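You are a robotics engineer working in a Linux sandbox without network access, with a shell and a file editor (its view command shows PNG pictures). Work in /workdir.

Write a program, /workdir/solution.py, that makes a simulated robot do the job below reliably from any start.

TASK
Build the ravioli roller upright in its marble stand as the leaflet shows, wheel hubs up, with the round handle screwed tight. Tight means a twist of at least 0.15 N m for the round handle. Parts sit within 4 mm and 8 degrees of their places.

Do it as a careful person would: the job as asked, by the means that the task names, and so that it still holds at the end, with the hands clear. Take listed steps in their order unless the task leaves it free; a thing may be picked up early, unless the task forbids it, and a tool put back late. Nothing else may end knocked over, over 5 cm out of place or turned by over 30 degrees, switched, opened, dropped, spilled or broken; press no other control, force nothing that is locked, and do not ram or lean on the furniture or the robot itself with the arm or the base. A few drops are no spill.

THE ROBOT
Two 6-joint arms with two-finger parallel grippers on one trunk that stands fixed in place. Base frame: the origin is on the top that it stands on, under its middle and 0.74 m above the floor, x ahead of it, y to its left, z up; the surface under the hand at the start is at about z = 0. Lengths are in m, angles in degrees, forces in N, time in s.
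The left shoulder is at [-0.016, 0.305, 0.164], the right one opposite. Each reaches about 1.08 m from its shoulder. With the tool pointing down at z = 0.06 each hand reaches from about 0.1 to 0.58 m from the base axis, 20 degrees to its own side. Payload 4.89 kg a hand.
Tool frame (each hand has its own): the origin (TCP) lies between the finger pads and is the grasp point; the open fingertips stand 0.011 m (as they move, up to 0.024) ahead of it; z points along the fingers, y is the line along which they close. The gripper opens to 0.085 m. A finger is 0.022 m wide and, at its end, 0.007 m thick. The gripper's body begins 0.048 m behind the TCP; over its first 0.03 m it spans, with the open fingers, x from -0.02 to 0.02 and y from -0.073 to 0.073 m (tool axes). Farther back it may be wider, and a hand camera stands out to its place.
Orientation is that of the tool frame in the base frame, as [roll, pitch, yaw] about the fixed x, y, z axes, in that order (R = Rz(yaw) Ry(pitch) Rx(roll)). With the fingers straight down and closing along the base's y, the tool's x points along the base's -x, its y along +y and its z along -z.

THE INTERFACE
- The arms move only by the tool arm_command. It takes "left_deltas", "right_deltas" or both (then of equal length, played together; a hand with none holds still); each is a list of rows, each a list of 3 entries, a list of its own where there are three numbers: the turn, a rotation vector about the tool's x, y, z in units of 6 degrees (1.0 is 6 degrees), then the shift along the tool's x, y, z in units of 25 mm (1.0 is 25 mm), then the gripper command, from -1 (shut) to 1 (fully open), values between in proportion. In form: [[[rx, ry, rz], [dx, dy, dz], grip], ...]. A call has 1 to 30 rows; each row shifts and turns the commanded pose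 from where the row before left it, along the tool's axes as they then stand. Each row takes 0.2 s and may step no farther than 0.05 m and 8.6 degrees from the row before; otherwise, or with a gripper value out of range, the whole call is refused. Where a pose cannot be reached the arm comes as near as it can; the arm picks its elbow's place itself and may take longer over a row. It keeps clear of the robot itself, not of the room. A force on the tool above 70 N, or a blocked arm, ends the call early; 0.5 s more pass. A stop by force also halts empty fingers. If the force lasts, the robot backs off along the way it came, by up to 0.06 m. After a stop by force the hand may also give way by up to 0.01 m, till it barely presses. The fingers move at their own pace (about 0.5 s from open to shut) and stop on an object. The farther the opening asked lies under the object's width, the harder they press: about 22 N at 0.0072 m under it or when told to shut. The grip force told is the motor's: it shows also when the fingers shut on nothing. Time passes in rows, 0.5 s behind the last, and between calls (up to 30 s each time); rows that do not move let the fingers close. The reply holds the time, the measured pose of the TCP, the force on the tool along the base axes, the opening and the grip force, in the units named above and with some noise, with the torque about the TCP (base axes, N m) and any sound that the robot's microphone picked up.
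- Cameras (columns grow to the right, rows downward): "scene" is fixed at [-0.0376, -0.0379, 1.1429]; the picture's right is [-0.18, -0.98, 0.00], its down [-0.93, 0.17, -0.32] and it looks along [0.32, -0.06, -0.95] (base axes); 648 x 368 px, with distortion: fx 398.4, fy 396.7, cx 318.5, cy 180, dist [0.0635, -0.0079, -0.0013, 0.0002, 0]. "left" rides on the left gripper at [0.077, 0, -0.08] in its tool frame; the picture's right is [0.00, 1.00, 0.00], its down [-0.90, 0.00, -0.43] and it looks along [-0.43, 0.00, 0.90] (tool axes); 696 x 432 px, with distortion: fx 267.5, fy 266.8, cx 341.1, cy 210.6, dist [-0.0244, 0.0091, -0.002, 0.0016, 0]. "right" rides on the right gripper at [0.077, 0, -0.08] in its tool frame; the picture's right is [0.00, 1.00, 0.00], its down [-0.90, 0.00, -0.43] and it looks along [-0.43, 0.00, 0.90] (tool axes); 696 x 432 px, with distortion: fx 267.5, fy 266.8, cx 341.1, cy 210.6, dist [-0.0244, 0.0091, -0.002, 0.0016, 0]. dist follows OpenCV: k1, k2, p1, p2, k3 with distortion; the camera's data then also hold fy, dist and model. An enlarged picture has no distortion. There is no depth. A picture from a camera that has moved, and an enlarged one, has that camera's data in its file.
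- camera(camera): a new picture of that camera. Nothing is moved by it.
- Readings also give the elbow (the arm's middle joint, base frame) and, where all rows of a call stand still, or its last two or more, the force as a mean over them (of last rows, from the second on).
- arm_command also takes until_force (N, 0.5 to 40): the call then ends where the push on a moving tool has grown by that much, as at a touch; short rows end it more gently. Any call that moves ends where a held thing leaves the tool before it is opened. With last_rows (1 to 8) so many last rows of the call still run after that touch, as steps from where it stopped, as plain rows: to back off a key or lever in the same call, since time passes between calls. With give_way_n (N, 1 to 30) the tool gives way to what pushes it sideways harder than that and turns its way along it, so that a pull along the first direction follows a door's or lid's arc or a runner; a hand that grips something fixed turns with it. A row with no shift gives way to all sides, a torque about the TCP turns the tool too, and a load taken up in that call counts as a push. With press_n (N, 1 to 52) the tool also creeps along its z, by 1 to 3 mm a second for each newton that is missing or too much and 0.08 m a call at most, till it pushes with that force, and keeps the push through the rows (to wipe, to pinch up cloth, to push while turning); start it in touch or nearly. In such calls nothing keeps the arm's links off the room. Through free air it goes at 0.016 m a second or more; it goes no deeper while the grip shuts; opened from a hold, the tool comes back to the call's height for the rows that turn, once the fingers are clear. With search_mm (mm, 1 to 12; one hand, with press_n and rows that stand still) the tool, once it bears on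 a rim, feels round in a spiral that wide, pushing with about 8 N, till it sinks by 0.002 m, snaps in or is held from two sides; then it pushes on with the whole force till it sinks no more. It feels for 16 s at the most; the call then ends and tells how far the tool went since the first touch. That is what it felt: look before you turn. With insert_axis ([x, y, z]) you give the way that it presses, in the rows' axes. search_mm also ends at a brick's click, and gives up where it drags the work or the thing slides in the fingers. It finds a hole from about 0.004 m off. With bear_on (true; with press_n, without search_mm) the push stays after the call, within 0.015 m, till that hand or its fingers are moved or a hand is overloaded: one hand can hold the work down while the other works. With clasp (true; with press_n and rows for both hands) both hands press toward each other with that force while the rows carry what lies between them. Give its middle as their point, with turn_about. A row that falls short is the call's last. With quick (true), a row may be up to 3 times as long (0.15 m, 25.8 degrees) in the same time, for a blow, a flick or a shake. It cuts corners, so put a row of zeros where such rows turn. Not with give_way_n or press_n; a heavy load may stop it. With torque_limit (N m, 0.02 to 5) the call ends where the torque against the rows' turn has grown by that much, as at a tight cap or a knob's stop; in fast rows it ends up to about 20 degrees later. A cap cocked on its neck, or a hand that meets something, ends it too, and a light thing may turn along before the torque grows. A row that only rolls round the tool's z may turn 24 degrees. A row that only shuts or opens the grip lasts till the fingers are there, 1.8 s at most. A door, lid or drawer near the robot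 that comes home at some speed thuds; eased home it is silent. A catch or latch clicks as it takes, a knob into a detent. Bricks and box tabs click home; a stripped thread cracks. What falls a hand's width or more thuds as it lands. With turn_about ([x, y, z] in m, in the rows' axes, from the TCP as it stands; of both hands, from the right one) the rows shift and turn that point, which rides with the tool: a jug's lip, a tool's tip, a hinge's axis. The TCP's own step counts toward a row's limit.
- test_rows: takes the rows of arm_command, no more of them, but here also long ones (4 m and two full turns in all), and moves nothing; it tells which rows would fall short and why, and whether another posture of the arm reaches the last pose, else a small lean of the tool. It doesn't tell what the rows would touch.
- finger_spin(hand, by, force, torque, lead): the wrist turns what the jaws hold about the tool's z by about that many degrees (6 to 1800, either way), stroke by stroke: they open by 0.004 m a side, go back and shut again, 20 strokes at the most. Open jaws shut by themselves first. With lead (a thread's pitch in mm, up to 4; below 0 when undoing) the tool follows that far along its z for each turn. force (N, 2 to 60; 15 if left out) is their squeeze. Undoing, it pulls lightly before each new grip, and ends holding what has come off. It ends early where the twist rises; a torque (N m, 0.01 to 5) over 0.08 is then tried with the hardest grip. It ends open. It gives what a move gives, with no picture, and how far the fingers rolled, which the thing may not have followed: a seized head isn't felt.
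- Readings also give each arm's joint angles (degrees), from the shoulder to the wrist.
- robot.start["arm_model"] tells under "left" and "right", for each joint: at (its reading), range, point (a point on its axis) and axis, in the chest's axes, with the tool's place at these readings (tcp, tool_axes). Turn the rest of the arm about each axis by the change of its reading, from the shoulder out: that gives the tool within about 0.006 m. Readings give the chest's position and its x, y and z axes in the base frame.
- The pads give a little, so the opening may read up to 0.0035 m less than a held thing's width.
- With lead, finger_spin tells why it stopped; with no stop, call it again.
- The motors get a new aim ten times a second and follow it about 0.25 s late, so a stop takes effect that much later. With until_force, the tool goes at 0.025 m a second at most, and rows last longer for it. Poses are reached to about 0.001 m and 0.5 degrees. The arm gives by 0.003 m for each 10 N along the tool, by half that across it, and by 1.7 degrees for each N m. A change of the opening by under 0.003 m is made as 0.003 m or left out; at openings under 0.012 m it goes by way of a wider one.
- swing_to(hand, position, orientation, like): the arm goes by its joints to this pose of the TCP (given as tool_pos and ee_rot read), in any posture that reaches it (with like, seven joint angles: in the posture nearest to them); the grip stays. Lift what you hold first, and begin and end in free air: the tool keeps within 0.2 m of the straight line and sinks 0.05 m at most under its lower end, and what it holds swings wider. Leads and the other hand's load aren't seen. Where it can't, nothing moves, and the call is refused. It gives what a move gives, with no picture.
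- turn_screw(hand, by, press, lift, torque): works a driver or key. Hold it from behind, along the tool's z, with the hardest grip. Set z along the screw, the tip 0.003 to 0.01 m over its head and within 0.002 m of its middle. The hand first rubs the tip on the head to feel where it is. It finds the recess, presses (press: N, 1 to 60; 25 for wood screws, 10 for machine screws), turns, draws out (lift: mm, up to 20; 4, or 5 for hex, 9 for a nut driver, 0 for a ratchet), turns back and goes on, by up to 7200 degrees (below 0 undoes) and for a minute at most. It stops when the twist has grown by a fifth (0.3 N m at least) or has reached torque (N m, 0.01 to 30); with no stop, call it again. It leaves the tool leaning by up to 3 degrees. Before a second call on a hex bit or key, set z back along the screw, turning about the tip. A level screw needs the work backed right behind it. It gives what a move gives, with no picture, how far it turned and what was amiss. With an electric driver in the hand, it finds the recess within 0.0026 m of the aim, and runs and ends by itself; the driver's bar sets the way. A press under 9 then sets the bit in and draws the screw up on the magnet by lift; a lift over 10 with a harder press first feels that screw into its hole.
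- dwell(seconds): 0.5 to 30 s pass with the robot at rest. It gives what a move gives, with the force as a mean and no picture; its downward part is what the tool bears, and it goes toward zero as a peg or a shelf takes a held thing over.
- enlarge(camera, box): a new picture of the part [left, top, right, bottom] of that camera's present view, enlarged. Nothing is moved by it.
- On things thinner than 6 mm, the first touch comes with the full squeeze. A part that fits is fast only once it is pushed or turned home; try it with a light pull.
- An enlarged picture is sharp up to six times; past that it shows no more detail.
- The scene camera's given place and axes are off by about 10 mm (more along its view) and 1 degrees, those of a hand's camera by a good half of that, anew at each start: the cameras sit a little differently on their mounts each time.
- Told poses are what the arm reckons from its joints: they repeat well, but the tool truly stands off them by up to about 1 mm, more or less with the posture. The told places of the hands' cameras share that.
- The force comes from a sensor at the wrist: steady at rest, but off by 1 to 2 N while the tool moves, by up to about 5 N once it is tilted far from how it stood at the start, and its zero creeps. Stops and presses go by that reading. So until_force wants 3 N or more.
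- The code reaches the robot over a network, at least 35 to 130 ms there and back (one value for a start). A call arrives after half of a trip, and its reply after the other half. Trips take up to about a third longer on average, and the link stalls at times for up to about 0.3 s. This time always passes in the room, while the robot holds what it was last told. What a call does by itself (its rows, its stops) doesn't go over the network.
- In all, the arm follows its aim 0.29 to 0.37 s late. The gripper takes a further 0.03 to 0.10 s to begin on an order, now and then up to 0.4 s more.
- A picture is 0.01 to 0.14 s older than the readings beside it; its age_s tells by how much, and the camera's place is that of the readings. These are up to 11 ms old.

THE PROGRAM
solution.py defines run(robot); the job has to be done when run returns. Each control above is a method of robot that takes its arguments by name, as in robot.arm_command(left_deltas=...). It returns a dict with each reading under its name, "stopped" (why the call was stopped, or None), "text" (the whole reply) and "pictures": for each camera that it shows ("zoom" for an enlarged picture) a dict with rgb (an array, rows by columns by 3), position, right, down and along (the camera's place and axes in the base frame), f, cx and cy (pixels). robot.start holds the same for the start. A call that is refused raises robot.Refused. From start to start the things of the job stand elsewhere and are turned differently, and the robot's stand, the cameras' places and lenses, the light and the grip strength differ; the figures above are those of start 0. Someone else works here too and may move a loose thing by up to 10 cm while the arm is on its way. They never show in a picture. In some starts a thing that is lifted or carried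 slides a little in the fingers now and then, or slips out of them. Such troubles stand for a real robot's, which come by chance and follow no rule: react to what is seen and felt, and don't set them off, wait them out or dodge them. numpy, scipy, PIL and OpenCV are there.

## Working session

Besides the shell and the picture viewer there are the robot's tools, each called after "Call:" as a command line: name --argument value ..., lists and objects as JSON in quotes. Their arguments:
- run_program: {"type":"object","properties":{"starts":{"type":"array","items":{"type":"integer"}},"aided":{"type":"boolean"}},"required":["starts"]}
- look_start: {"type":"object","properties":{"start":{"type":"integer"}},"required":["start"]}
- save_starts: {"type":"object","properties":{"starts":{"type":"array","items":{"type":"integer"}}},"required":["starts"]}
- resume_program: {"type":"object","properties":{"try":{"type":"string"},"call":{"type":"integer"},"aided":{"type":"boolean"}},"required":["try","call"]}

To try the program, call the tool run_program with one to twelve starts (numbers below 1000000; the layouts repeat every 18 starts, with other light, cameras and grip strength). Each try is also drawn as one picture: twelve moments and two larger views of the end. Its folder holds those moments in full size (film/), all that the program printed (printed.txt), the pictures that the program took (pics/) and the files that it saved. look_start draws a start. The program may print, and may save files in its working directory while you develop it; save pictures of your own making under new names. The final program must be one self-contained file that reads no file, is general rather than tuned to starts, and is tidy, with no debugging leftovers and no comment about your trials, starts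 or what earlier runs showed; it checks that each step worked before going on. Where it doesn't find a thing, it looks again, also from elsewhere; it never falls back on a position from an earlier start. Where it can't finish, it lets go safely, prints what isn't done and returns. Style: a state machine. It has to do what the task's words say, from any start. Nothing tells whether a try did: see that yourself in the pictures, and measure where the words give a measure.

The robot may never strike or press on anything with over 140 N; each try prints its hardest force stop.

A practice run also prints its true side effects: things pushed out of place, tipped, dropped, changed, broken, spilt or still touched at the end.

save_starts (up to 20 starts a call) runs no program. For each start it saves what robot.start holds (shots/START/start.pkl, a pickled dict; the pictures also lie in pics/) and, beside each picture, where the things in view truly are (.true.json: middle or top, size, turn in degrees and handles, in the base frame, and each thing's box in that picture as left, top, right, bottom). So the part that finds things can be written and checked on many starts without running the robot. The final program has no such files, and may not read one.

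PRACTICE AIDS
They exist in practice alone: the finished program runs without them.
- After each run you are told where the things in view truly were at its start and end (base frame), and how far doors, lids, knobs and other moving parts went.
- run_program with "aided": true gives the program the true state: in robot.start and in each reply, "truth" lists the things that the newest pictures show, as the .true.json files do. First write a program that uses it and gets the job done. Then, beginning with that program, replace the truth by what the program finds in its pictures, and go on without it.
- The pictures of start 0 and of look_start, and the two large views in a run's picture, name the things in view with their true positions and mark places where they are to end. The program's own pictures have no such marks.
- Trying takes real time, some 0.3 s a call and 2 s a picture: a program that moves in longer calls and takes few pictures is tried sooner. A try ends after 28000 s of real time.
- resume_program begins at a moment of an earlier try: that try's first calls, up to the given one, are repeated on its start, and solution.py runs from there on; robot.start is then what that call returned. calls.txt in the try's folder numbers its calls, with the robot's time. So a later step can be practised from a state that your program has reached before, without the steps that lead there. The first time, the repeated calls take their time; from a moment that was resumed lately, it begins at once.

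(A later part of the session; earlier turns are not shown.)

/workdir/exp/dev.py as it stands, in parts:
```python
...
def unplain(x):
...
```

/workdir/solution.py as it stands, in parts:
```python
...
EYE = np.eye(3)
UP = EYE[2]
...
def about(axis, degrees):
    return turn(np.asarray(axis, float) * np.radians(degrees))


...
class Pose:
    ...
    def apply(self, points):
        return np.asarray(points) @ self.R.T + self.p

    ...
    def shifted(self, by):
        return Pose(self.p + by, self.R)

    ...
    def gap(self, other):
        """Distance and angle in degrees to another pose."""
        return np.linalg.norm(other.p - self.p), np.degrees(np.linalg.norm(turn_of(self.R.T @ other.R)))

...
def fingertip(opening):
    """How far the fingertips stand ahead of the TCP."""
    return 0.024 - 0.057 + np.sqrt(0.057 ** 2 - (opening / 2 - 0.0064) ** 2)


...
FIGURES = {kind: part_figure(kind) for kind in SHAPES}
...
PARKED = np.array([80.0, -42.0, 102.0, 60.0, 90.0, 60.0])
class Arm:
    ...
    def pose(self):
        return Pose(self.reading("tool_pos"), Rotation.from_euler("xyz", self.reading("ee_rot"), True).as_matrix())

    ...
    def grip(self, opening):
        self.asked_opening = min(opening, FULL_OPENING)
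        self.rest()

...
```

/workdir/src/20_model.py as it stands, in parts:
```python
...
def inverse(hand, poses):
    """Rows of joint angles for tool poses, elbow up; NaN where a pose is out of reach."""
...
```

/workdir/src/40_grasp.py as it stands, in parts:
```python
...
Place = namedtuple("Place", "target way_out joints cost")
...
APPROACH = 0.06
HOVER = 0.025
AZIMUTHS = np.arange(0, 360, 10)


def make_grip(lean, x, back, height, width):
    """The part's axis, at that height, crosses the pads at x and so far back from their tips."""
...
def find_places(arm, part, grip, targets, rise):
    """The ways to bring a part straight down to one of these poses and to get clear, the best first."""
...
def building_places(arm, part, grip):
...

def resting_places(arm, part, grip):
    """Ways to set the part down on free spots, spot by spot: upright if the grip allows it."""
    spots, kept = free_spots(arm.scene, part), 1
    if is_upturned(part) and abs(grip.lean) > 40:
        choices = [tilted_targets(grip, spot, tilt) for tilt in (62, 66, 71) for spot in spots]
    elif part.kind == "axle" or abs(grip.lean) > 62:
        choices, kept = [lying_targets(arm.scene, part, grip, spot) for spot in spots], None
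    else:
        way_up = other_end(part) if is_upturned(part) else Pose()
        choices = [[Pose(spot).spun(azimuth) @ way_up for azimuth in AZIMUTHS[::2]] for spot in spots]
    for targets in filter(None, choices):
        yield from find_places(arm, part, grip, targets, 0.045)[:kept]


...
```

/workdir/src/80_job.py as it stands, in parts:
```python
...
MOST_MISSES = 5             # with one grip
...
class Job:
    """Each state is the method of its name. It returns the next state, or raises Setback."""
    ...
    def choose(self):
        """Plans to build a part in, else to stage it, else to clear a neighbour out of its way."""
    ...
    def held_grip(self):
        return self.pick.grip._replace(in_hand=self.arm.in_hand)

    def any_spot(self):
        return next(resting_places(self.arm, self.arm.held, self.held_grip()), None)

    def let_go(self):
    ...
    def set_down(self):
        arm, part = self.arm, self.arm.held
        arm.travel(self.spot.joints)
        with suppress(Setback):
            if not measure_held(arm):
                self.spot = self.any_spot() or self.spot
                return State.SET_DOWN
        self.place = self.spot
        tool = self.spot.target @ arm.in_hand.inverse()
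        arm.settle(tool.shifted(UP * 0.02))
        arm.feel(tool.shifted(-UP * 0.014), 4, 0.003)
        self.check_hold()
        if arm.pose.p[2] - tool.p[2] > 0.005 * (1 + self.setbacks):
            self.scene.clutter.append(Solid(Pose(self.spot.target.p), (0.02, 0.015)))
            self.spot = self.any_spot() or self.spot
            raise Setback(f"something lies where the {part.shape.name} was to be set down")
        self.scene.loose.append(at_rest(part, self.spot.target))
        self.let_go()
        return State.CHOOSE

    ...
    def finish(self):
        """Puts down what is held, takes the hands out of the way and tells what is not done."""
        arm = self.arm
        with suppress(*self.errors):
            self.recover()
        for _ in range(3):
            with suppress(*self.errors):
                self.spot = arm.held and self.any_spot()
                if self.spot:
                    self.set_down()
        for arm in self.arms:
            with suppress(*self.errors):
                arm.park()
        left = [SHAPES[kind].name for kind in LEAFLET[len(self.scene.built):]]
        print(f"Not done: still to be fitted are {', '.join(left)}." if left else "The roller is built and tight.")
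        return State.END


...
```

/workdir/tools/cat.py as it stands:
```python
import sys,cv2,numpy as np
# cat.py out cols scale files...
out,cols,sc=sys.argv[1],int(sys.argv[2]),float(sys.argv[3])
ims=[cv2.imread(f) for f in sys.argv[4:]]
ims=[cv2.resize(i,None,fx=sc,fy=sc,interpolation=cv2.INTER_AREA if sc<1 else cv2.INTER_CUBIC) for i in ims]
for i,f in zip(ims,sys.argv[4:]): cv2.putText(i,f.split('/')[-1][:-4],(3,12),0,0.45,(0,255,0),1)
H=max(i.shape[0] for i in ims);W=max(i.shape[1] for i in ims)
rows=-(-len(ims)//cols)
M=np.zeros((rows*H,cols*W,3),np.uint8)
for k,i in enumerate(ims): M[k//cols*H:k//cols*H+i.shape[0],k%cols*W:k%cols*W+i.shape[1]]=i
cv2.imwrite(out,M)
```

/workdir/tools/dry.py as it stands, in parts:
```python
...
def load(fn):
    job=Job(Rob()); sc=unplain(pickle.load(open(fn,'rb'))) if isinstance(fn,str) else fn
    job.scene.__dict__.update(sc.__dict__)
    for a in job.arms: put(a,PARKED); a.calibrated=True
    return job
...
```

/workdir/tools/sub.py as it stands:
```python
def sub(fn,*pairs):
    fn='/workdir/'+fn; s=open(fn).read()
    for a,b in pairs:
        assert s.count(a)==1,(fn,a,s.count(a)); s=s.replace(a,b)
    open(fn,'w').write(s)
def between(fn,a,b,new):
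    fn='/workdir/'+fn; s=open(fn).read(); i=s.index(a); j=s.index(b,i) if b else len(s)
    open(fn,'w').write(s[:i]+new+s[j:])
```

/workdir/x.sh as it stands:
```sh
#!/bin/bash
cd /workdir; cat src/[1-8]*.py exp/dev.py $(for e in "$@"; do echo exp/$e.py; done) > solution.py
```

Call:
run_program --starts '[300,301,302,303,304,305,306,307,308,309,310,311]'

```text
start 300: the program ran to its end; ended at 478 s after 330 calls; force stops 0; side effects: rr spacer1 is still touched; picture: runs/040_start300/film.png
truly, at the start (base frame, m): marble stand middle [0.195, 0.0, 0.032], turned -90.0 degrees; axle middle [0.35, -0.12, 0.023], turned 83.0 degrees; fluted wheel middle [0.035, 0.182, 0.007], turned 1.0 degrees; long spacer middle [0.128, -0.168, 0.027], turned -109.0 degrees; fluted wheel middle [0.155, 0.211, 0.019], turned -73.0 degrees; short spacer middle [0.081, -0.123, 0.012], turned 100.0 degrees; fluted wheel middle [0.345, 0.209, 0.019], turned -100.0 degrees; short spacer middle [0.312, -0.028, 0.02], turned -171.0 degrees; fluted wheel middle [0.23, 0.254, 0.019], turned -39.0 degrees; long spacer middle [0.402, -0.069, 0.027], turned 161.0 degrees; fluted wheel middle [0.33, 0.082, 0.019], turned -53.0 degrees; round handle middle [0.083, -0.207, 0.019], turned 115.0 degrees; ravioli roller leaflet middle [0.523, 0.227, 0.133], turned -91.0 degrees; green t-shirt middle [0.533, -0.141, 0.032], its own corners (two of the hem, then the upper outer ends) [[0.454, -0.145, 0.001], [0.526, -0.137, 0.001], [0.582, -0.239, 0.001], [0.478, -0.064, 0.001]], the middle of its top edge [0.617, -0.163, 0.005], 21% lying open; ravioli roller board middle [0.255, 0.0, 0.012], turned -90.0 degrees
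truly, at the end (base frame, m): marble stand middle [0.195, 0.0, 0.032], turned -90.0 degrees; axle middle [0.195, 0.0, 0.144], turned -180.0 degrees; fluted wheel middle [0.035, 0.182, 0.007], turned 1.0 degrees; long spacer middle [0.196, 0.0, 0.124], turned -139.0 degrees; fluted wheel middle [0.196, -0.001, 0.146], turned -15.0 degrees; short spacer middle [-0.051, -0.246, 0.419], turned -82.0 degrees; fluted wheel middle [0.195, 0.0, 0.174], turned -60.0 degrees; fluted wheel middle [0.195, -0.001, 0.103], turned -13.0 degrees; long spacer middle [0.402, -0.069, 0.027], turned 161.0 degrees; fluted wheel middle [0.33, 0.082, 0.019], turned -53.0 degrees; round handle middle [0.083, -0.207, 0.019], turned 115.0 degrees
Setback: the right arm did not get where it was sent (stopped in row 6 (right hand): the held thing left the tool; the commanded pose is now the measured one)
Setback: the short spacer can't be put in its place as it is held
Setback: the short spacer can't be put in its place as it is held
Setback: the short spacer can't be put in its place as it is held
Setback: the short spacer can't be put in its place as it is held
Setback: the short spacer can't be put in its place as it is held
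Setback: the short spacer can't be put in its place as it is held
Setback: the short spacer can't be put in its place as it is held
Setback: the short spacer can't be put in its place as it is held
Setback: the short spacer can't be put in its place as it is held
Setback: the short spacer can't be put in its place as it is held
Setback: the short spacer can't be put in its place as it is held
Setback: the short spacer can't be put in its place as it is held
Setback: the short spacer can't be put in its place as it is held
Setback: the short spacer can't be put in its place as it is held
Setback: the short spacer can't be put in its place as it is held
Not done: still to be fitted are short spacer, fluted wheel, long spacer, fluted wheel, round handle.

start 301: the program ran to its end; ended at 714 s after 426 calls; force stops 0; side effects: none; picture: runs/040_start301/film.png
truly, at the start (base frame, m): marble stand middle [0.245, -0.1, 0.032], turned -90.0 degrees; axle middle [0.4, -0.22, 0.023], turned 83.0 degrees; fluted wheel middle [0.205, 0.025, 0.019], turned -90.0 degrees; long spacer middle [0.125, -0.06, 0.015], turned 1.0 degrees; fluted wheel middle [0.188, 0.154, 0.019], turned 134.0 degrees; short spacer middle [0.217, -0.25, 0.02], turned -175.0 degrees; fluted wheel middle [0.281, 0.068, 0.019], turned -56.0 degrees; short spacer middle [0.362, -0.271, 0.02], turned -87.0 degrees; fluted wheel middle [0.374, 0.131, 0.019], turned -65.0 degrees; long spacer middle [0.344, -0.116, 0.027], turned 81.0 degrees; fluted wheel middle [0.375, 0.018, 0.019], turned 168.0 degrees; round handle middle [0.31, -0.355, 0.047], turned -90.0 degrees; ravioli roller leaflet middle [0.58, 0.15, 0.133], turned -90.0 degrees; red tea towel middle [0.41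, -0.623, 0.02], its own corners [[0.519, -0.547, 0.001], [0.467, -0.646, 0.001], [0.463, -0.658, 0.013], [0.324, -0.585, 0.006]], 22% lying open; green t-shirt middle [0.583, -0.24, 0.032], its own corners (two of the hem, then the upper outer ends) [[0.504, -0.245, 0.001], [0.576, -0.236, 0.001], [0.632, -0.339, 0.001], [0.528, -0.164, 0.001]], the middle of its top edge [0.667, -0.263, 0.005], 21% lying open; ravioli roller board middle [0.305, -0.1, 0.012], turned -90.0 degrees
truly, at the end (base frame, m): marble stand middle [0.245, -0.1, 0.032], turned -90.0 degrees; axle middle [0.245, -0.1, 0.144], turned -179.0 degrees; fluted wheel middle [0.245, -0.1, 0.174], turned -89.0 degrees; long spacer middle [0.246, -0.1, 0.124], turned -8.0 degrees; fluted wheel middle [0.246, -0.1, 0.102], turned 169.0 degrees; fluted wheel middle [0.245, -0.1, 0.145], turned -54.0 degrees; short spacer middle [0.246, -0.099, 0.189], turned -118.0 degrees; fluted wheel middle [0.246, -0.1, 0.246], turned -13.0 degrees; long spacer middle [0.245, -0.099, 0.225], turned 103.0 degrees; fluted wheel middle [0.246, -0.099, 0.203], turned -146.0 degrees; round handle middle [0.245, -0.1, 0.29], turned -88.0 degrees
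The roller is built and tight.

start 302: the program ran to its end; ended at 824 s after 491 calls; force stops 0; side effects: none; picture: runs/040_start302/film.png
truly, at the start (base frame, m): marble stand middle [0.195, -0.05, 0.032], turned -90.0 degrees; axle middle [0.35, -0.17, 0.023], turned 83.0 degrees; fluted wheel middle [0.112, 0.093, 0.019], turned 103.0 degrees; long spacer middle [0.061, -0.217, 0.015], turned 129.0 degrees; fluted wheel middle [0.101, 0.206, 0.018], turned -157.0 degrees; short spacer middle [0.119, -0.217, 0.02], turned 115.0 degrees; fluted wheel middle [0.22, 0.179, 0.019], turned 118.0 degrees; short spacer middle [0.397, -0.014, 0.02], turned -8.0 degrees; fluted wheel middle [0.334, 0.181, 0.019], turned -80.0 degrees; long spacer middle [0.245, -0.262, 0.027], turned 77.0 degrees; fluted wheel middle [0.359, 0.093, 0.019], turned 122.0 degrees; round handle middle [0.153, -0.293, 0.025], turned 69.0 degrees; red tea towel middle [0.36, -0.573, 0.02], its own corners [[0.469, -0.497, 0.001], [0.417, -0.596, 0.001], [0.413, -0.608, 0.013], [0.274, -0.535, 0.006]], 22% lying open; ravioli roller board middle [0.255, -0.05, 0.012], turned -90.0 degrees; ravioli roller leaflet middle [0.53, 0.2, 0.133], turned -90.0 degrees; green t-shirt middle [0.533, -0.19, 0.032], its own corners (two of the hem, then the upper outer ends) [[0.454, -0.195, 0.001], [0.526, -0.186, 0.001], [0.582, -0.289, 0.001], [0.478, -0.114, 0.001]], the middle of its top edge [0.617, -0.213, 0.005], 21% lying open
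truly, at the end (base frame, m): marble stand middle [0.195, -0.05, 0.032], turned -90.0 degrees; axle middle [0.195, -0.05, 0.144], turned 180.0 degrees; fluted wheel middle [0.194, -0.05, 0.174], turned 113.0 degrees; long spacer middle [0.195, -0.05, 0.225], turned 108.0 degrees; fluted wheel middle [0.195, -0.05, 0.246], turned -108.0 degrees; fluted wheel middle [0.195, -0.049, 0.102], turned 165.0 degrees; short spacer middle [0.194, -0.049, 0.189], turned -88.0 degrees; fluted wheel middle [0.195, -0.05, 0.145], turned 11.0 degrees; long spacer middle [0.195, -0.05, 0.124], turned 29.0 degrees; fluted wheel middle [0.194, -0.05, 0.203], turned 152.0 degrees; round handle middle [0.195, -0.05, 0.29], turned -135.0 degrees
Setback: the round handle is not where it was
The roller is built and tight.

start 303: the program ran to its end; ended at 810 s after 477 calls; force stops 0; side effects: none; picture: runs/040_start303/film.png
truly, at the start (base frame, m): marble stand middle [0.245, 0.0, 0.032], turned -90.0 degrees; axle middle [0.4, -0.12, 0.023], turned 83.0 degrees; fluted wheel middle [0.104, 0.119, 0.007], turned 65.0 degrees; long spacer middle [0.136, -0.03, 0.015], turned 63.0 degrees; fluted wheel middle [0.157, 0.237, 0.019], turned -117.0 degrees; short spacer middle [0.211, -0.119, 0.02], turned 68.0 degrees; fluted wheel middle [0.341, 0.158, 0.019], turned 46.0 degrees; short spacer middle [0.354, -0.011, 0.02], turned -85.0 degrees; fluted wheel middle [0.28, 0.254, 0.019], turned -39.0 degrees; long spacer middle [0.35, -0.165, 0.027], turned 60.0 degrees; fluted wheel middle [0.421, 0.067, 0.019], turned 34.0 degrees; round handle middle [0.167, -0.214, 0.025], turned 59.0 degrees; ravioli roller leaflet middle [0.577, 0.246,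 0.133], turned -90.0 degrees; green t-shirt middle [0.583, -0.141, 0.032], its own corners (two of the hem, then the upper outer ends) [[0.504, -0.145, 0.001], [0.576, -0.137, 0.001], [0.632, -0.239, 0.001], [0.528, -0.064, 0.001]], the middle of its top edge [0.667, -0.163, 0.005], 21% lying open; red tea towel middle [0.41, -0.523, 0.02], its own corners [[0.519, -0.447, 0.001], [0.466, -0.546, 0.001], [0.463, -0.558, 0.013], [0.323, -0.485, 0.006]], 22% lying open
truly, at the end (base frame, m): marble stand middle [0.245, 0.0, 0.032], turned -90.0 degrees; axle middle [0.245, 0.0, 0.144], turned -179.0 degrees; fluted wheel middle [0.245, 0.0, 0.203], turned 55.0 degrees; long spacer middle [0.245, 0.0, 0.225], turned 74.0 degrees; fluted wheel middle [0.246, 0.001, 0.102], turned -67.0 degrees; fluted wheel middle [0.246, 0.0, 0.174], turned 26.0 degrees; short spacer middle [0.245, 0.0, 0.189], turned -95.0 degrees; fluted wheel middle [0.246, 0.0, 0.145], turned -4.0 degrees; fluted wheel middle [0.245, 0.0, 0.246], turned 74.0 degrees; round handle middle [0.245, 0.0, 0.29], turned -39.0 degrees
Setback: the round handle can't be put in its place as it is held
The roller is built and tight.

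start 304: the program ran to its end; ended at 820 s after 449 calls; force stops 0; side effects: none; picture: runs/040_start304/film.png
truly, at the start (base frame, m): marble stand middle [0.316, 0.057, 0.032], turned 117.0 degrees; axle middle [0.45, -0.12, 0.023], turned 86.0 degrees; fluted wheel middle [0.143, 0.18, 0.007], turned -15.0 degrees; long spacer middle [0.283, -0.091, 0.027], turned 92.0 degrees; fluted wheel middle [0.255, 0.211, 0.019], turned -73.0 degrees; short spacer middle [0.181, -0.062, 0.012], turned 84.0 degrees; fluted wheel middle [0.445, 0.209, 0.019], turned -179.0 degrees; short spacer middle [0.328, -0.069, 0.02], turned 18.0 degrees; fluted wheel middle [0.33, 0.254, 0.019], turned -39.0 degrees; long spacer middle [0.379, -0.136, 0.027], turned 92.0 degrees; fluted wheel middle [0.461, 0.099, 0.019], turned -172.0 degrees; round handle middle [0.338, -0.233, 0.025], turned 176.0 degrees; ravioli roller leaflet middle [0.622, 0.214, 0.133], turned -91.0 degrees; green t-shirt middle [0.633, -0.141, 0.032], its own corners (two of the hem, then the upper outer ends) [[0.554, -0.145, 0.001], [0.626, -0.137, 0.001], [0.682, -0.239, 0.001], [0.578, -0.064, 0.001]], the middle of its top edge [0.717, -0.163, 0.005], 21% lying open; ravioli roller board middle [0.355, 0.0, 0.012], turned -90.0 degrees
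truly, at the end (base frame, m): marble stand middle [0.316, 0.057, 0.032], turned 117.0 degrees; axle middle [0.316, 0.057, 0.144], turned -151.0 degrees; fluted wheel middle [0.316, 0.057, 0.102], turned -39.0 degrees; long spacer middle [0.316, 0.057, 0.225], turned 71.0 degrees; fluted wheel middle [0.316, 0.057, 0.174], turned -54.0 degrees; short spacer middle [0.316, 0.057, 0.189], turned -31.0 degrees; fluted wheel middle [0.316, 0.057, 0.203], turned 150.0 degrees; short spacer middle [0.316, 0.058, 0.16], turned 10.0 degrees; fluted wheel middle [0.315, 0.057, 0.145], turned -5.0 degrees; long spacer middle [0.316, 0.058, 0.124], turned 71.0 degrees; fluted wheel middle [0.316, 0.057, 0.246], turned -144.0 degrees; round handle middle [0.316, 0.057, 0.289], turned -12.0 degrees
The roller is built and tight.

start 305: the program ran to its end; ended at 780 s after 482 calls; force stops 0; side effects: none; picture: runs/040_start305/film.png
truly, at the start (base frame, m): marble stand middle [0.195, -0.05, 0.032], turned -90.0 degrees; axle middle [0.35, -0.17, 0.023], turned 83.0 degrees; fluted wheel middle [0.133, 0.108, 0.019], turned 127.0 degrees; long spacer middle [0.123, -0.168, 0.027], turned -118.0 degrees; fluted wheel middle [0.13, 0.198, 0.019], turned 68.0 degrees; short spacer middle [0.077, -0.113, 0.008], turned -60.0 degrees; fluted wheel middle [0.231, 0.118, 0.019], turned -56.0 degrees; short spacer middle [0.279, -0.25, 0.02], turned -152.0 degrees; fluted wheel middle [0.357, 0.187, 0.019], turned -89.0 degrees; long spacer middle [0.261, -0.163, 0.027], turned -112.0 degrees; fluted wheel middle [0.313, 0.031, 0.019], turned -180.0 degrees; round handle middle [0.29, -0.304, 0.025], turned -117.0 degrees; ravioli roller leaflet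 middle [0.525, 0.199, 0.133], turned -91.0 degrees; green t-shirt middle [0.533, -0.19, 0.032], its own corners (two of the hem, then the upper outer ends) [[0.454, -0.195, 0.001], [0.526, -0.186, 0.001], [0.582, -0.289, 0.001], [0.478, -0.114, 0.001]], the middle of its top edge [0.617, -0.213, 0.005], 21% lying open; red tea towel middle [0.36, -0.573, 0.02], its own corners [[0.469, -0.497, 0.001], [0.417, -0.596, 0.001], [0.413, -0.608, 0.013], [0.274, -0.535, 0.006]], 22% lying open; ravioli roller board middle [0.255, -0.05, 0.012], turned -90.0 degrees
truly, at the end (base frame, m): marble stand middle [0.195, -0.05, 0.032], turned -90.0 degrees; axle middle [0.196, -0.05, 0.144], turned -180.0 degrees; fluted wheel middle [0.196, -0.051, 0.174], turned 137.0 degrees; long spacer middle [0.196, -0.05, 0.225], turned -125.0 degrees; fluted wheel middle [0.196, -0.05, 0.102], turned 120.0 degrees; fluted wheel middle [0.196, -0.051, 0.145], turned -55.0 degrees; fluted wheel middle [0.196, -0.05, 0.203], turned -29.0 degrees; fluted wheel middle [0.195, -0.05, 0.246], turned -170.0 degrees; round handle middle [0.196, -0.05, 0.29], turned 81.0 degrees
Setback: the left arm did not get where it was sent (stopped in row 6 (left hand): the held thing left the tool; the commanded pose is now the measured one)
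The roller is built and tight.

start 306: the program ran to its end; ended at 878 s after 513 calls; force stops 0; side effects: none; picture: runs/040_start306/film.png
truly, at the start (base frame, m): marble stand middle [0.245, -0.1, 0.032], turned -90.0 degrees; axle middle [0.4, -0.22, 0.023], turned 83.0 degrees; fluted wheel middle [0.089, -0.125, 0.007], turned -3.0 degrees; long spacer middle [0.12, -0.242, 0.012], turned 95.0 degrees; fluted wheel middle [0.17, 0.123, 0.019], turned 64.0 degrees; short spacer middle [0.184, -0.217, 0.02], turned -36.0 degrees; fluted wheel middle [0.281, 0.068, 0.019], turned -56.0 degrees; short spacer middle [0.445, -0.077, 0.02], turned -111.0 degrees; fluted wheel middle [0.386, 0.148, 0.019], turned 70.0 degrees; long spacer middle [0.439, -0.159, 0.027], turned 17.0 degrees; fluted wheel middle [0.406, 0.051, 0.019], turned 107.0 degrees; red tea towel middle [0.41, -0.623, 0.02], its own corners [[0.519, -0.547, 0.001], [0.467, -0.646, 0.001], [0.463, -0.658, 0.013], [0.324, -0.585, 0.006]], 22% lying open; ravioli roller leaflet middle [0.573, 0.179, 0.133], turned -92.0 degrees; green t-shirt middle [0.583, -0.24, 0.032], its own corners (two of the hem, then the upper outer ends) [[0.504, -0.245, 0.001], [0.576, -0.236, 0.001], [0.632, -0.339, 0.001], [0.528, -0.164, 0.001]], the middle of its top edge [0.667, -0.263, 0.005], 21% lying open
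truly, at the end (base frame, m): marble stand middle [0.245, -0.1, 0.032], turned -90.0 degrees; axle middle [0.246, -0.1, 0.144], turned -179.0 degrees; fluted wheel middle [0.246, -0.1, 0.246], turned 38.0 degrees; long spacer middle [0.246, -0.1, 0.225], turned -52.0 degrees; fluted wheel middle [0.246, -0.1, 0.102], turned 122.0 degrees; fluted wheel middle [0.245, -0.1, 0.145], turned -15.0 degrees; short spacer middle [0.245, -0.1, 0.189], turned 151.0 degrees; fluted wheel middle [0.246, -0.1, 0.203], turned 130.0 degrees; long spacer middle [0.246, -0.1, 0.124], turned -52.0 degrees; fluted wheel middle [0.245, -0.1, 0.174], turned 168.0 degrees; round handle middle [0.246, -0.1, 0.289], turned -81.0 degrees
The roller is built and tight.

start 307: the program ran to its end; ended at 756 s after 439 calls; force stops 0; side effects: none; picture: runs/040_start307/film.png
truly, at the start (base frame, m): marble stand middle [0.295, 0.05, 0.032], turned -90.0 degrees; axle middle [0.45, -0.07, 0.023], turned 83.0 degrees; fluted wheel middle [0.201, 0.192, 0.017], turned -75.0 degrees; long spacer middle [0.222, -0.082, 0.027], turned -16.0 degrees; fluted wheel middle [0.235, 0.307, 0.019], turned 32.0 degrees; short spacer middle [0.187, -0.031, 0.008], turned 179.0 degrees; fluted wheel middle [0.331, 0.218, 0.019], turned -56.0 degrees; short spacer middle [0.514, -0.098, 0.012], turned -90.0 degrees; fluted wheel middle [0.33, 0.304, 0.019], turned -39.0 degrees; long spacer middle [0.29, -0.177, 0.027], turned 151.0 degrees; fluted wheel middle [0.437, 0.239, 0.019], turned -70.0 degrees; round handle middle [0.36, -0.205, 0.047], turned -90.0 degrees; ravioli roller leaflet middle [0.63, 0.3, 0.133], turned -90.0 degrees; green t-shirt middle [0.633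, -0.091, 0.032], its own corners (two of the hem, then the upper outer ends) [[0.554, -0.095, 0.001], [0.626, -0.087, 0.001], [0.682, -0.189, 0.001], [0.578, -0.014, 0.001]], the middle of its top edge [0.717, -0.113, 0.005], 21% lying open; ravioli roller board middle [0.355, 0.05, 0.012], turned -90.0 degrees; red tea towel middle [0.46, -0.473, 0.02], its own corners [[0.569, -0.397, 0.001], [0.516, -0.496, 0.001], [0.513, -0.508, 0.013], [0.373, -0.435, 0.006]], 22% lying open
truly, at the end (base frame, m): marble stand middle [0.295, 0.05, 0.032], turned -90.0 degrees; axle middle [0.295, 0.05, 0.144], turned 180.0 degrees; fluted wheel middle [0.294, 0.051, 0.246], turned -4.0 degrees; long spacer middle [0.295, 0.051, 0.124], turned -15.0 degrees; fluted wheel middle [0.295, 0.05, 0.145], turned 87.0 degrees; short spacer middle [0.294, 0.05, 0.189], turned -151.0 degrees; fluted wheel middle [0.294, 0.05, 0.174], turned -36.0 degrees; short spacer middle [0.295, 0.05, 0.16], turned -132.0 degrees; fluted wheel middle [0.294, 0.05, 0.102], turned -18.0 degrees; long spacer middle [0.294, 0.051, 0.225], turned 82.0 degrees; fluted wheel middle [0.294, 0.051, 0.203], turned -49.0 degrees; round handle middle [0.295, 0.05, 0.29], turned -45.0 degrees
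Setback: the fluted wheel is not where it was
The roller is built and tight.

start 308: the program ran to its end; ended at 824 s after 499 calls; force stops 0; side effects: none; picture: runs/040_start308/film.png
truly, at the start (base frame, m): marble stand middle [0.27, 0.021, 0.032], turned 74.0 degrees; axle middle [0.406, -0.119, 0.023], turned 84.0 degrees; fluted wheel middle [0.15, -0.168, 0.015], turned 119.0 degrees; long spacer middle [0.115, -0.026, 0.015], turned 36.0 degrees; fluted wheel middle [0.16, 0.238, 0.017], turned 86.0 degrees; short spacer middle [0.126, -0.087, 0.008], turned -77.0 degrees; fluted wheel middle [0.388, 0.162, 0.019], turned -134.0 degrees; short spacer middle [0.314, -0.109, 0.02], turned 69.0 degrees; fluted wheel middle [0.292, 0.257, 0.019], turned -40.0 degrees; long spacer middle [0.359, -0.104, 0.027], turned -16.0 degrees; fluted wheel middle [0.413, 0.06, 0.019], turned -17.0 degrees; round handle middle [0.25, -0.242, 0.025], turned 37.0 degrees; ravioli roller leaflet middle [0.58, 0.25, 0.133], turned -90.0 degrees; green t-shirt middle [0.583, -0.141, 0.032], its own corners (two of the hem, then the upper outer ends) [[0.504, -0.145, 0.001], [0.576, -0.137, 0.001], [0.632, -0.239, 0.001], [0.528, -0.064, 0.001]], the middle of its top edge [0.667, -0.163, 0.005], 21% lying open; ravioli roller board middle [0.313, 0.003, 0.012], turned -91.0 degrees; red tea towel middle [0.41, -0.523, 0.02], its own corners [[0.519, -0.447, 0.001], [0.466, -0.546, 0.001], [0.463, -0.558, 0.013], [0.323, -0.485, 0.006]], 22% lying open
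truly, at the end (base frame, m): marble stand middle [0.27, 0.021, 0.032], turned 74.0 degrees; axle middle [0.27, 0.021, 0.144], turned -106.0 degrees; fluted wheel middle [0.27, 0.021, 0.203], turned 88.0 degrees; long spacer middle [0.27, 0.021, 0.225], turned 63.0 degrees; fluted wheel middle [0.27, 0.021, 0.246], turned 158.0 degrees; short spacer middle [0.27, 0.021, 0.189], turned -40.0 degrees; fluted wheel middle [0.27, 0.021, 0.174], turned -115.0 degrees; short spacer middle [0.27, 0.022, 0.16], turned 63.0 degrees; fluted wheel middle [0.269, 0.022, 0.102], turned -9.0 degrees; long spacer middle [0.27, 0.022, 0.124], turned 9.0 degrees; fluted wheel middle [0.27, 0.022, 0.145], turned 21.0 degrees; round handle middle [0.27, 0.021, 0.29], turned -13.0 degrees
Setback: the fluted wheel is not where it was
Setback: the right arm did not get where it was sent (stopped in row 4 (right hand): the held thing left the tool; the commanded pose is now the measured one)
Setback: the right arm did not get where it was sent (stopped in row 4 (right hand): the held thing left the tool; the commanded pose is now the measured one)
The roller is built and tight.

start 309: the program ran to its end; ended at 762 s after 451 calls; force stops 0; side effects: none; picture: runs/040_start309/film.png
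truly, at the start (base frame, m): marble stand middle [0.245, 0.0, 0.032], turned -90.0 degrees; axle middle [0.4, -0.12, 0.023], turned 83.0 degrees; fluted wheel middle [0.126, -0.084, 0.007], turned 98.0 degrees; long spacer middle [0.12, 0.073, 0.015], turned -177.0 degrees; fluted wheel middle [0.152, 0.215, 0.018], turned -19.0 degrees; fluted wheel middle [0.304, 0.152, 0.019], turned -146.0 degrees; short spacer middle [0.446, 0.079, 0.02], turned -59.0 degrees; fluted wheel middle [0.28, 0.254, 0.019], turned -39.0 degrees; long spacer middle [0.375, 0.103, 0.027], turned -162.0 degrees; fluted wheel middle [0.406, 0.197, 0.019], turned -75.0 degrees; round handle middle [0.225, -0.225, 0.025], turned 87.0 degrees; ravioli roller leaflet middle [0.58, 0.25, 0.133], turned -90.0 degrees; green t-shirt middle [0.583, -0.141, 0.032], its own corners (two of the hem, then the upper outer ends) [[0.504, -0.145, 0.001], [0.576, -0.137, 0.001], [0.632, -0.239, 0.001], [0.528, -0.064, 0.001]], the middle of its top edge [0.667, -0.163, 0.005], 21% lying open; ravioli roller board middle [0.305, 0.0, 0.012], turned -90.0 degrees
truly, at the end (base frame, m): marble stand middle [0.245, 0.0, 0.032], turned -90.0 degrees; axle middle [0.245, 0.0, 0.144], turned -179.0 degrees; fluted wheel middle [0.245, 0.0, 0.203], turned 113.0 degrees; long spacer middle [0.245, 0.001, 0.225], turned 172.0 degrees; fluted wheel middle [0.246, 0.0, 0.246], turned 13.0 degrees; short spacer middle [0.246, 0.0, 0.16], turned -72.0 degrees; fluted wheel middle [0.246, 0.0, 0.145], turned -124.0 degrees; short spacer middle [0.245, 0.0, 0.189], turned -144.0 degrees; fluted wheel middle [0.245, -0.001, 0.102], turned -4.0 degrees; long spacer middle [0.246, 0.001, 0.124], turned -151.0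 degrees; fluted wheel middle [0.245, 0.0, 0.174], turned -29.0 degrees; round handle middle [0.245, 0.0, 0.289], turned -51.0 degrees
The roller is built and tight.

start 310: the program ran to its end; ended at 850 s after 506 calls; force stops 0; side effects: none; picture: runs/040_start310/film.png
truly, at the start (base frame, m): marble stand middle [0.327, 0.023, 0.032], turned 70.0 degrees; axle middle [0.45, -0.07, 0.023], turned 87.0 degrees; fluted wheel middle [0.122, 0.08, 0.007], turned -74.0 degrees; long spacer middle [0.189, 0.039, 0.015], turned -72.0 degrees; fluted wheel middle [0.235, 0.296, 0.019], turned 176.0 degrees; short spacer middle [0.183, -0.049, 0.008], turned 137.0 degrees; fluted wheel middle [0.37, 0.218, 0.019], turned 164.0 degrees; short spacer middle [0.321, 0.146, 0.02], turned -175.0 degrees; fluted wheel middle [0.388, 0.303, 0.019], turned 167.0 degrees; long spacer middle [0.298, -0.13, 0.027], turned 149.0 degrees; fluted wheel middle [0.456, 0.201, 0.019], turned 117.0 degrees; round handle middle [0.356, -0.189, 0.025], turned 60.0 degrees; ravioli roller leaflet middle [0.63, 0.3, 0.133], turned -90.0 degrees; green t-shirt middle [0.633, -0.091, 0.032], its own corners (two of the hem, then the upper outer ends) [[0.554, -0.095, 0.001], [0.626, -0.087, 0.001], [0.682, -0.189, 0.001], [0.578, -0.014, 0.001]], the middle of its top edge [0.717, -0.113, 0.005], 21% lying open; ravioli roller board middle [0.355, 0.05, 0.012], turned -90.0 degrees; red tea towel middle [0.46, -0.473, 0.02], its own corners [[0.569, -0.397, 0.001], [0.516, -0.496, 0.001], [0.513, -0.508, 0.013], [0.373, -0.435, 0.006]], 22% lying open
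truly, at the end (base frame, m): marble stand middle [0.327, 0.023, 0.032], turned 70.0 degrees; axle middle [0.327, 0.023, 0.144], turned 162.0 degrees; fluted wheel middle [0.328, 0.022, 0.246], turned -53.0 degrees; long spacer middle [0.328, 0.023, 0.225], turned -46.0 degrees; fluted wheel middle [0.327, 0.022, 0.102], turned -142.0 degrees; short spacer middle [0.327, 0.022, 0.189], turned 169.0 degrees; fluted wheel middle [0.327, 0.023, 0.174], turned -155.0 degrees; short spacer middle [0.327, 0.022, 0.16], turned -172.0 degrees; fluted wheel middle [0.327, 0.022, 0.145], turned 158.0 degrees; long spacer middle [0.328, 0.023, 0.124], turned -168.0 degrees; fluted wheel middle [0.327, 0.022, 0.203], turned 163.0 degrees; round handle middle [0.327, 0.023, 0.289], turned 46.0 degrees
Setback: the right arm did not get where it was sent (stopped in row 5 (right hand): the held thing left the tool; the commanded pose is now the measured one)
Setback: the left arm did not get where it was sent (stopped in row 5 (left hand): the held thing left the tool; the commanded pose is now the measured one)
The roller is built and tight.

start 311: the program ran to its end; ended at 733 s after 451 calls; force stops 0; side effects: none; picture: runs/040_start311/film.png
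truly, at the start (base frame, m): marble stand middle [0.295, 0.1, 0.032], turned -90.0 degrees; axle middle [0.45, -0.02, 0.023], turned 83.0 degrees; fluted wheel middle [0.11, 0.193, 0.007], turned 49.0 degrees; long spacer middle [0.192, 0.151, 0.015], turned -41.0 degrees; fluted wheel middle [0.188, 0.355, 0.014], turned -44.0 degrees; short spacer middle [0.215, -0.078, 0.02], turned 25.0 degrees; fluted wheel middle [0.306, 0.216, 0.019], turned -79.0 degrees; short spacer middle [0.373, -0.106, 0.02], turned -48.0 degrees; fluted wheel middle [0.287, 0.354, 0.019], turned -91.0 degrees; long spacer middle [0.348, -0.057, 0.027], turned -77.0 degrees; fluted wheel middle [0.427, 0.227, 0.019], turned -158.0 degrees; round handle middle [0.239, -0.125, 0.025], turned 85.0 degrees; ravioli roller leaflet middle [0.618, 0.361, 0.133], turned -90.0 degrees; ravioli roller board middle [0.355, 0.1, 0.012], turned -90.0 degrees; green t-shirt middle [0.633, -0.041, 0.032], its own corners (two of the hem, then the upper outer ends) [[0.554, -0.045, 0.001], [0.626, -0.037, 0.001], [0.682, -0.139, 0.001], [0.578, 0.036, 0.001]], the middle of its top edge [0.717, -0.063, 0.005], 21% lying open
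truly, at the end (base frame, m): marble stand middle [0.295, 0.1, 0.032], turned -90.0 degrees; axle middle [0.295, 0.1, 0.144], turned 180.0 degrees; fluted wheel middle [0.295, 0.101, 0.246], turned 80.0 degrees; long spacer middle [0.295, 0.1, 0.225], turned 19.0 degrees; fluted wheel middle [0.295, 0.101, 0.203], turned -32.0 degrees; short spacer middle [0.295, 0.1, 0.189], turned 36.0 degrees; fluted wheel middle [0.295, 0.101, 0.145], turned -80.0 degrees; short spacer middle [0.295, 0.101, 0.16], turned -64.0 degrees; fluted wheel middle [0.295, 0.101, 0.102], turned -78.0 degrees; long spacer middle [0.294, 0.1, 0.124], turned -59.0 degrees; fluted wheel middle [0.295, 0.1, 0.174], turned -127.0 degrees; round handle middle [0.295, 0.1, 0.29], turned 49.0 degrees
The roller is built and tight.
```

```bash
cd /workdir && tail -75 runs/040_start300/calls.txt | cut -c1-200; ls runs/040_start300/pics/*.png | tail -8; python3 tools/cat.py v/a.png 4 0.6 $(ls runs/040_start300/pics/*.png | tail -8)
```

```text
256 373.7 s arm_command
257 374.6 s arm_command
258 375.5 s arm_command
259 377.3 s arm_command
260 382.4 s arm_command
261 383.6 s arm_command
262 385.1 s arm_command
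263 386.8 s arm_command
264 388.9 s arm_command
265 389.9 s arm_command
266 389.9 s enlarge
267 391.1 s arm_command
268 392.0 s arm_command
269 392.1 s enlarge
270 393.6 s enlarge
271 394.6 s arm_command
272 396.0 s arm_command
273 396.9 s arm_command
274 397.8 s arm_command
275 400.1 s arm_command
276 401.0 s arm_command
277 402.0 s arm_command
278 402.9 s arm_command
279 404.0 s arm_command
280 405.7 s arm_command
281 407.6 s arm_command
282 410.3 s arm_command
283 411.2 s arm_command
284 411.3 s enlarge
285 411.5 s enlarge
286 412.9 s arm_command
287 414.0 s arm_command
288 414.9 s arm_command
289 415.8 s arm_command
290 417.6 s arm_command
291 422.1 s arm_command
292 423.3 s arm_command
293 424.8 s arm_command
294 426.4 s arm_command
295 427.5 s arm_command
296 430.5 s arm_command
297 436.0 s arm_command
298 436.9 s arm_command
299 437.0 s enlarge
300 438.6 s enlarge
301 439.6 s arm_command
302 440.8 s arm_command
303 441.7 s arm_command
304 442.6 s arm_command
305 444.9 s arm_command
306 445.8 s arm_command
307 446.8 s arm_command
308 447.7 s arm_command
309 448.8 s arm_command
310 450.7 s arm_command
311 452.8 s arm_command
312 458.9 s arm_command
313 459.8 s arm_command
314 459.9 s enlarge
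315 460.9 s arm_command
316 461.9 s arm_command
317 462.9 s arm_command
318 463.9 s arm_command
319 464.9 s arm_command
320 465.8 s arm_command
321 466.8 s arm_command
322 467.8 s arm_command
323 468.8 s arm_command
324 469.8 s arm_command
325 470.8 s arm_command
326 471.7 s arm_command
327 472.7 s arm_command
328 473.7 s arm_command
329 474.6 s arm_command
330 478.1 s arm_command
runs/040_start300/pics/305_zoom.png
runs/040_start300/pics/308_zoom.png
runs/040_start300/pics/309_zoom.png
runs/040_start300/pics/324_zoom.png
runs/040_start300/pics/325_zoom.png
runs/040_start300/pics/340_zoom.png
runs/040_start300/pics/341_zoom.png
runs/040_start300/pics/356_zoom.png
```

View /workdir/v/a.png

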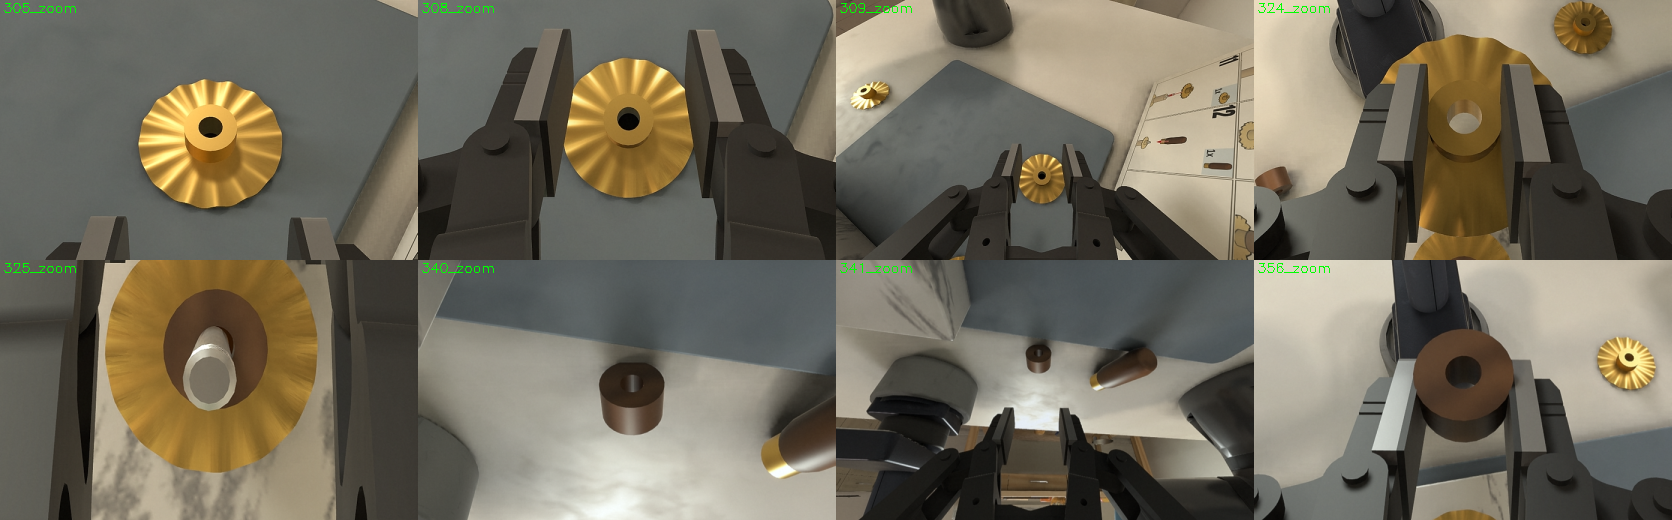

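```bash
cd /workdir && python3 - <<'E'
import sys; sys.path.insert(0,'tools')
from sub import *
sub('src/40_grasp.py',('''def resting_places(arm, part, grip):
    """Ways to set the part down on free spots, spot by spot: upright if the grip allows it."""
''','''def eased(part, grip, target, tilt, gap):
    """The target tipped so that the hand leans less by the tilt, with the part's lowest point raised by the gap."""
    closing = target.R @ grip.in_hand.R[1]
    tipped = Pose(target.p, about(closing, -tilt * np.sign(grip.lean)) @ target.R)
    before, after = (pose.apply(FIGURES[part.kind].bulk)[:, 2].min() for pose in (target, tipped))
    return tipped.shifted(UP * (before - after + gap))


def resting_places(arm, part, grip, tilt=0, gap=0):
    """Ways to set the part down on free spots, spot by spot: upright if the grip allows it."""
'''),
('''        yield from find_places(arm, part, grip, targets, 0.045)[:kept]
''','''        targets = [eased(part, grip, target, tilt, gap) for target in targets]
        yield from find_places(arm, part, grip, targets, 0.045)[:kept]
'''),
('''AZIMUTHS = np.arange(0, 360, 10)
''','''AZIMUTHS = np.arange(0, 360, 10)
# Tilts and gaps with which a part is let go if the hand would meet the board before the part stands on it.
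EASINGS = [(0, 0), (0, 0.003), (15, 0), (15, 0.004), (30, 0), (30, 0.005), (30, 0.012), (0, 0.02), (15, 0.035)]
'''))
sub('src/80_job.py',('''        return next(resting_places(self.arm, self.arm.held, self.held_grip()), None)
''','''        return next((place for easing in EASINGS
                     for place in resting_places(self.arm, self.arm.held, self.held_grip(), *easing)), None)
'''))
E
./x.sh e10
cat > tools/slid.py <<'E'
# can a part that has slid or turned in the fingers always be built in or set down?
import sys,glob,time; sys.path.insert(0,'/workdir')
import solution as S
from solution import *
from multiprocessing import Pool
class R: Refused=ZeroDivisionError
def one(seed):
    rng=np.random.default_rng(seed); f=rng.choice(sorted(glob.glob('/workdir/runs/039_*/rec/*scene.pk')))
    robot=R(); robot.start=pickle.load(open('/workdir/shots/0/start.pkl','rb')); job=Job(robot); sc=job.scene
    sc.__dict__.update(unplain(pickle.load(open(f,'rb'))).__dict__)
    for a in job.arms: a.readings[a.hand+'_joint angles']=np.insert(PARKED,2,0)
    job.choose(); p=job.pick; arm=job.arm=p.arm; sc.loose.remove(p.part)
    pads=np.array([0,0,fingertip(p.grip.width)]); d=rng.uniform(-1,1,3)*[.012,0,.012]; t=rng.uniform(-26,26)
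    arm.held=p.part; arm.in_hand=Pose(pads+d,about(EYE[1],t))@p.grip.in_hand.shifted(-pads)
    t0=time.process_time()
    b=not job.spot and bool(building_places(arm,p.part,job.held_grip()))
    e=next((e for e in EASINGS if next(resting_places(arm,p.part,job.held_grip(),*e),None)),None)
    return p.part.kind,p.grip.lean,fmt(d,0),round(t),b,e,round(time.process_time()-t0,1)
if __name__=='__main__':
    Rs=list(Pool(2).imap(one,range(int(sys.argv[1]))))
    print(Counter((r[4],r[5]) for r in Rs)); print('cpu',max(r[6] for r in Rs))
    for r in Rs:
        if r[5] is None or r[5][1]>0.006: print(r)
E
time OMP_NUM_THREADS=1 python3 tools/slid.py 200
```

```text
Counter({(True, (0, 0)): 86, (False, (0, 0)): 44, (True, (15, 0)): 20, (True, (0, 0.003)): 14, (True, (15, 0.004)): 11, (False, (0, 0.003)): 6, (False, (30, 0.005)): 4, (False, (15, 0.004)): 4, (False, (15, 0)): 4, (True, None): 2, (True, (30, 0.005)): 2, (True, (0, 0.02)): 1, (False, None): 1, (False, (30, 0)): 1})
cpu 0.4
('axle', 62, [-5.0, 0.0, -10.0], 5, True, (0, 0.02), 0.3)
('axle', 62, [-4.0, -0.0, -4.0], 22, True, None, 0.4)
('axle', 62, [5.0, -0.0, 10.0], -21, False, None, 0.3)
('axle', 62, [3.0, -0.0, -4.0], -14, True, None, 0.4)
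real	1m7.360s
user	2m3.825s
sys	0m0.951s
```

```bash
cd /workdir && python3 - <<'E'
import sys; sys.path.insert(0,'tools')
from sub import *
sub('src/40_grasp.py',('''    """The target tipped so that the hand leans less by the tilt, with the part's lowest point raised by the gap."""
    closing = target.R @ grip.in_hand.R[1]
    tipped = Pose(target.p, about(closing, -tilt * np.sign(grip.lean)) @ target.R)
''','''    """The target tipped so that the hand points down more steeply, with the part's lowest point raised by the gap."""
    tool = target @ grip.in_hand.inverse()
    tipped = Pose(target.p, about(tool.R[:, 1], -np.copysign(tilt, tool.R[2, 0])) @ target.R)
'''))
sub('src/80_job.py',('''        return next((place for easing in EASINGS
                     for place in resting_places(self.arm, self.arm.held, self.held_grip(), *easing)), None)
''','''        """A way to set the held part down: on a free spot, or else back where it was taken."""
        arm, pick = self.arm, self.pick
        places = (place for easing in EASINGS for place in resting_places(arm, arm.held, self.held_grip(), *easing))
        return next(places, Place(pick.tool @ arm.in_hand, pick.way_in * APPROACH, pick.joints, 0))
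'''),
('''                self.spot = self.any_spot() or self.spot
                return''','''                self.spot = self.any_spot()
                return'''),
('''            self.spot = self.any_spot() or self.spot
            raise''','''            self.spot = self.any_spot()
            raise'''),
('''                self.spot = arm.held and self.any_spot()
                if self.spot:
                    self.set_down()
''','''                if arm.held:
                    self.spot = self.any_spot()
                    self.set_down()
'''))
E
./x.sh e10; time OMP_NUM_THREADS=1 python3 tools/slid.py 300; cat exp/drop.py exp/shift.py | head -80
```

```text
Counter({(True, (0, 0)): 130, (False, (0, 0)): 70, (True, (15, 0)): 28, (True, (0, 0.003)): 23, (True, (15, 0.004)): 17, (False, (0, 0.003)): 10, (True, None): 5, (False, (15, 0)): 5, (False, (30, 0.005)): 4, (False, (15, 0.004)): 3, (False, (30, 0)): 2, (True, (30, 0.005)): 2, (False, None): 1})
cpu 0.4
('axle', 62, [-4.0, -0.0, -4.0], 22, True, None, 0.4)
('axle', 62, [5.0, -0.0, 10.0], -21, False, None, 0.3)
('axle', 62, [3.0, -0.0, -4.0], -14, True, None, 0.4)
('axle', 62, [-5.0, -0.0, 7.0], -17, True, None, 0.4)
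('axle', 62, [-2.0, -0.0, 10.0], -2, True, None, 0.4)
('axle', 62, [8.0, 0.0, 11.0], 23, True, None, 0.4)
def hook(robot):
    job=Job(robot); rng=np.random.default_rng(int(abs(sum(robot.start['pictures']['left']['rgb'][0,:50,0].astype(int)))))
    rows0=Arm.rows; run0=Arm.run_path; plan={}
    def run_path(self,goal,solids):
        plan['on']=self.held is not None and job.setbacks<2 and joint_distance(goal,self.joints)>15 and rng.random()<(.6 if self.held.kind=='wheel' else .4)
        try: run0(self,goal,solids)
        finally: plan['on']=False
    def rows(self,poses):
        r=rows0(self,poses)
        if plan.get('on') and self.held and len(r)>3:
            k=rng.integers(0,len(r)); plan['on']=False
            for x in r[k:]: x[2]=1.0
            self.asked_opening=FULL_OPENING; plan['dropped']=True
            log('    !! DROP',self.held.kind,fmt(poses[min(k,len(poses)-1)].p,0))
        return r
    follow0=Arm.follow
    def follow(self,poses):
        follow0(self,poses)
        if plan.pop('dropped',0): raise Setback('test drop')
    Arm.rows,Arm.run_path,Arm.follow=rows,run_path,follow
    import builtins; globals()['print']=lambda *a,**k: None if not k and str(a[0]).startswith('Setback') else builtins.print(*a,**k)
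    return job
HOOK[0]=hook
def hook(robot):
    job=Job(robot); sc=job.scene; k=1 if robot.start['left_tool_pos'][1]>0 else -1
    todo={('plant_axle',0):(.03*k,-.02,20),('thread',2):(.025,.025*k,0),('thread',5):(-.007,.005,0),('thread',10):(-.02*k,.01,10),('choose',7):(.03,-.04*k,0)}
    for name in ('plant_axle','thread','choose'):
        def w(f,name=name):
            def g():
                s=todo.pop((name,len(sc.built)),None)
                if s: sc.set_stand(sc.stand.shifted([s[0],s[1],0]).spun(s[2])); log('    !! SHIFT',s)
                return f()
            return g
        setattr(job,name,w(getattr(job,name)))
    ls=least_squares
    def ls2(f,x):
        r=ls(f,x); log('    calib cost %.2f'%r.cost, r.x.round(2).tolist()); return r
    globals()['least_squares']=ls2
    return job
HOOK[0]=hook
real	1m47.048s
user	3m18.160s
sys	0m1.007s
```

```bash
cd /workdir && cat > exp/ease.py <<'E'
def hook(robot):
    job=Job(robot); done=set(); ALL=list(EASINGS); k0=int(robot.start['pictures']['left']['rgb'][0,:50,0].astype(int).sum())
    hover=job.hover
    def hover2(sight):
        n=len(job.scene.built)
        if n not in done:
            done.add(n); k=1+(n+k0)%8
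            EASINGS[:]=[] if n==0 else ALL[k:]
            job.misses+=MOST_MISSES; log('    !! EASE',job.due,EASINGS[:1])
        return hover(sight)
    job.hover=hover2
    choose=job.choose
    def choose2():
        EASINGS[:]=ALL; job.misses=0; return choose()
    job.choose=choose2
    import builtins; globals()['print']=lambda *a,**k: None if not k and str(a[0]).startswith('Setback') else builtins.print(*a,**k)
    return job
HOOK[0]=hook
E
./x.sh e10 ease
```

```text
(no output)
```

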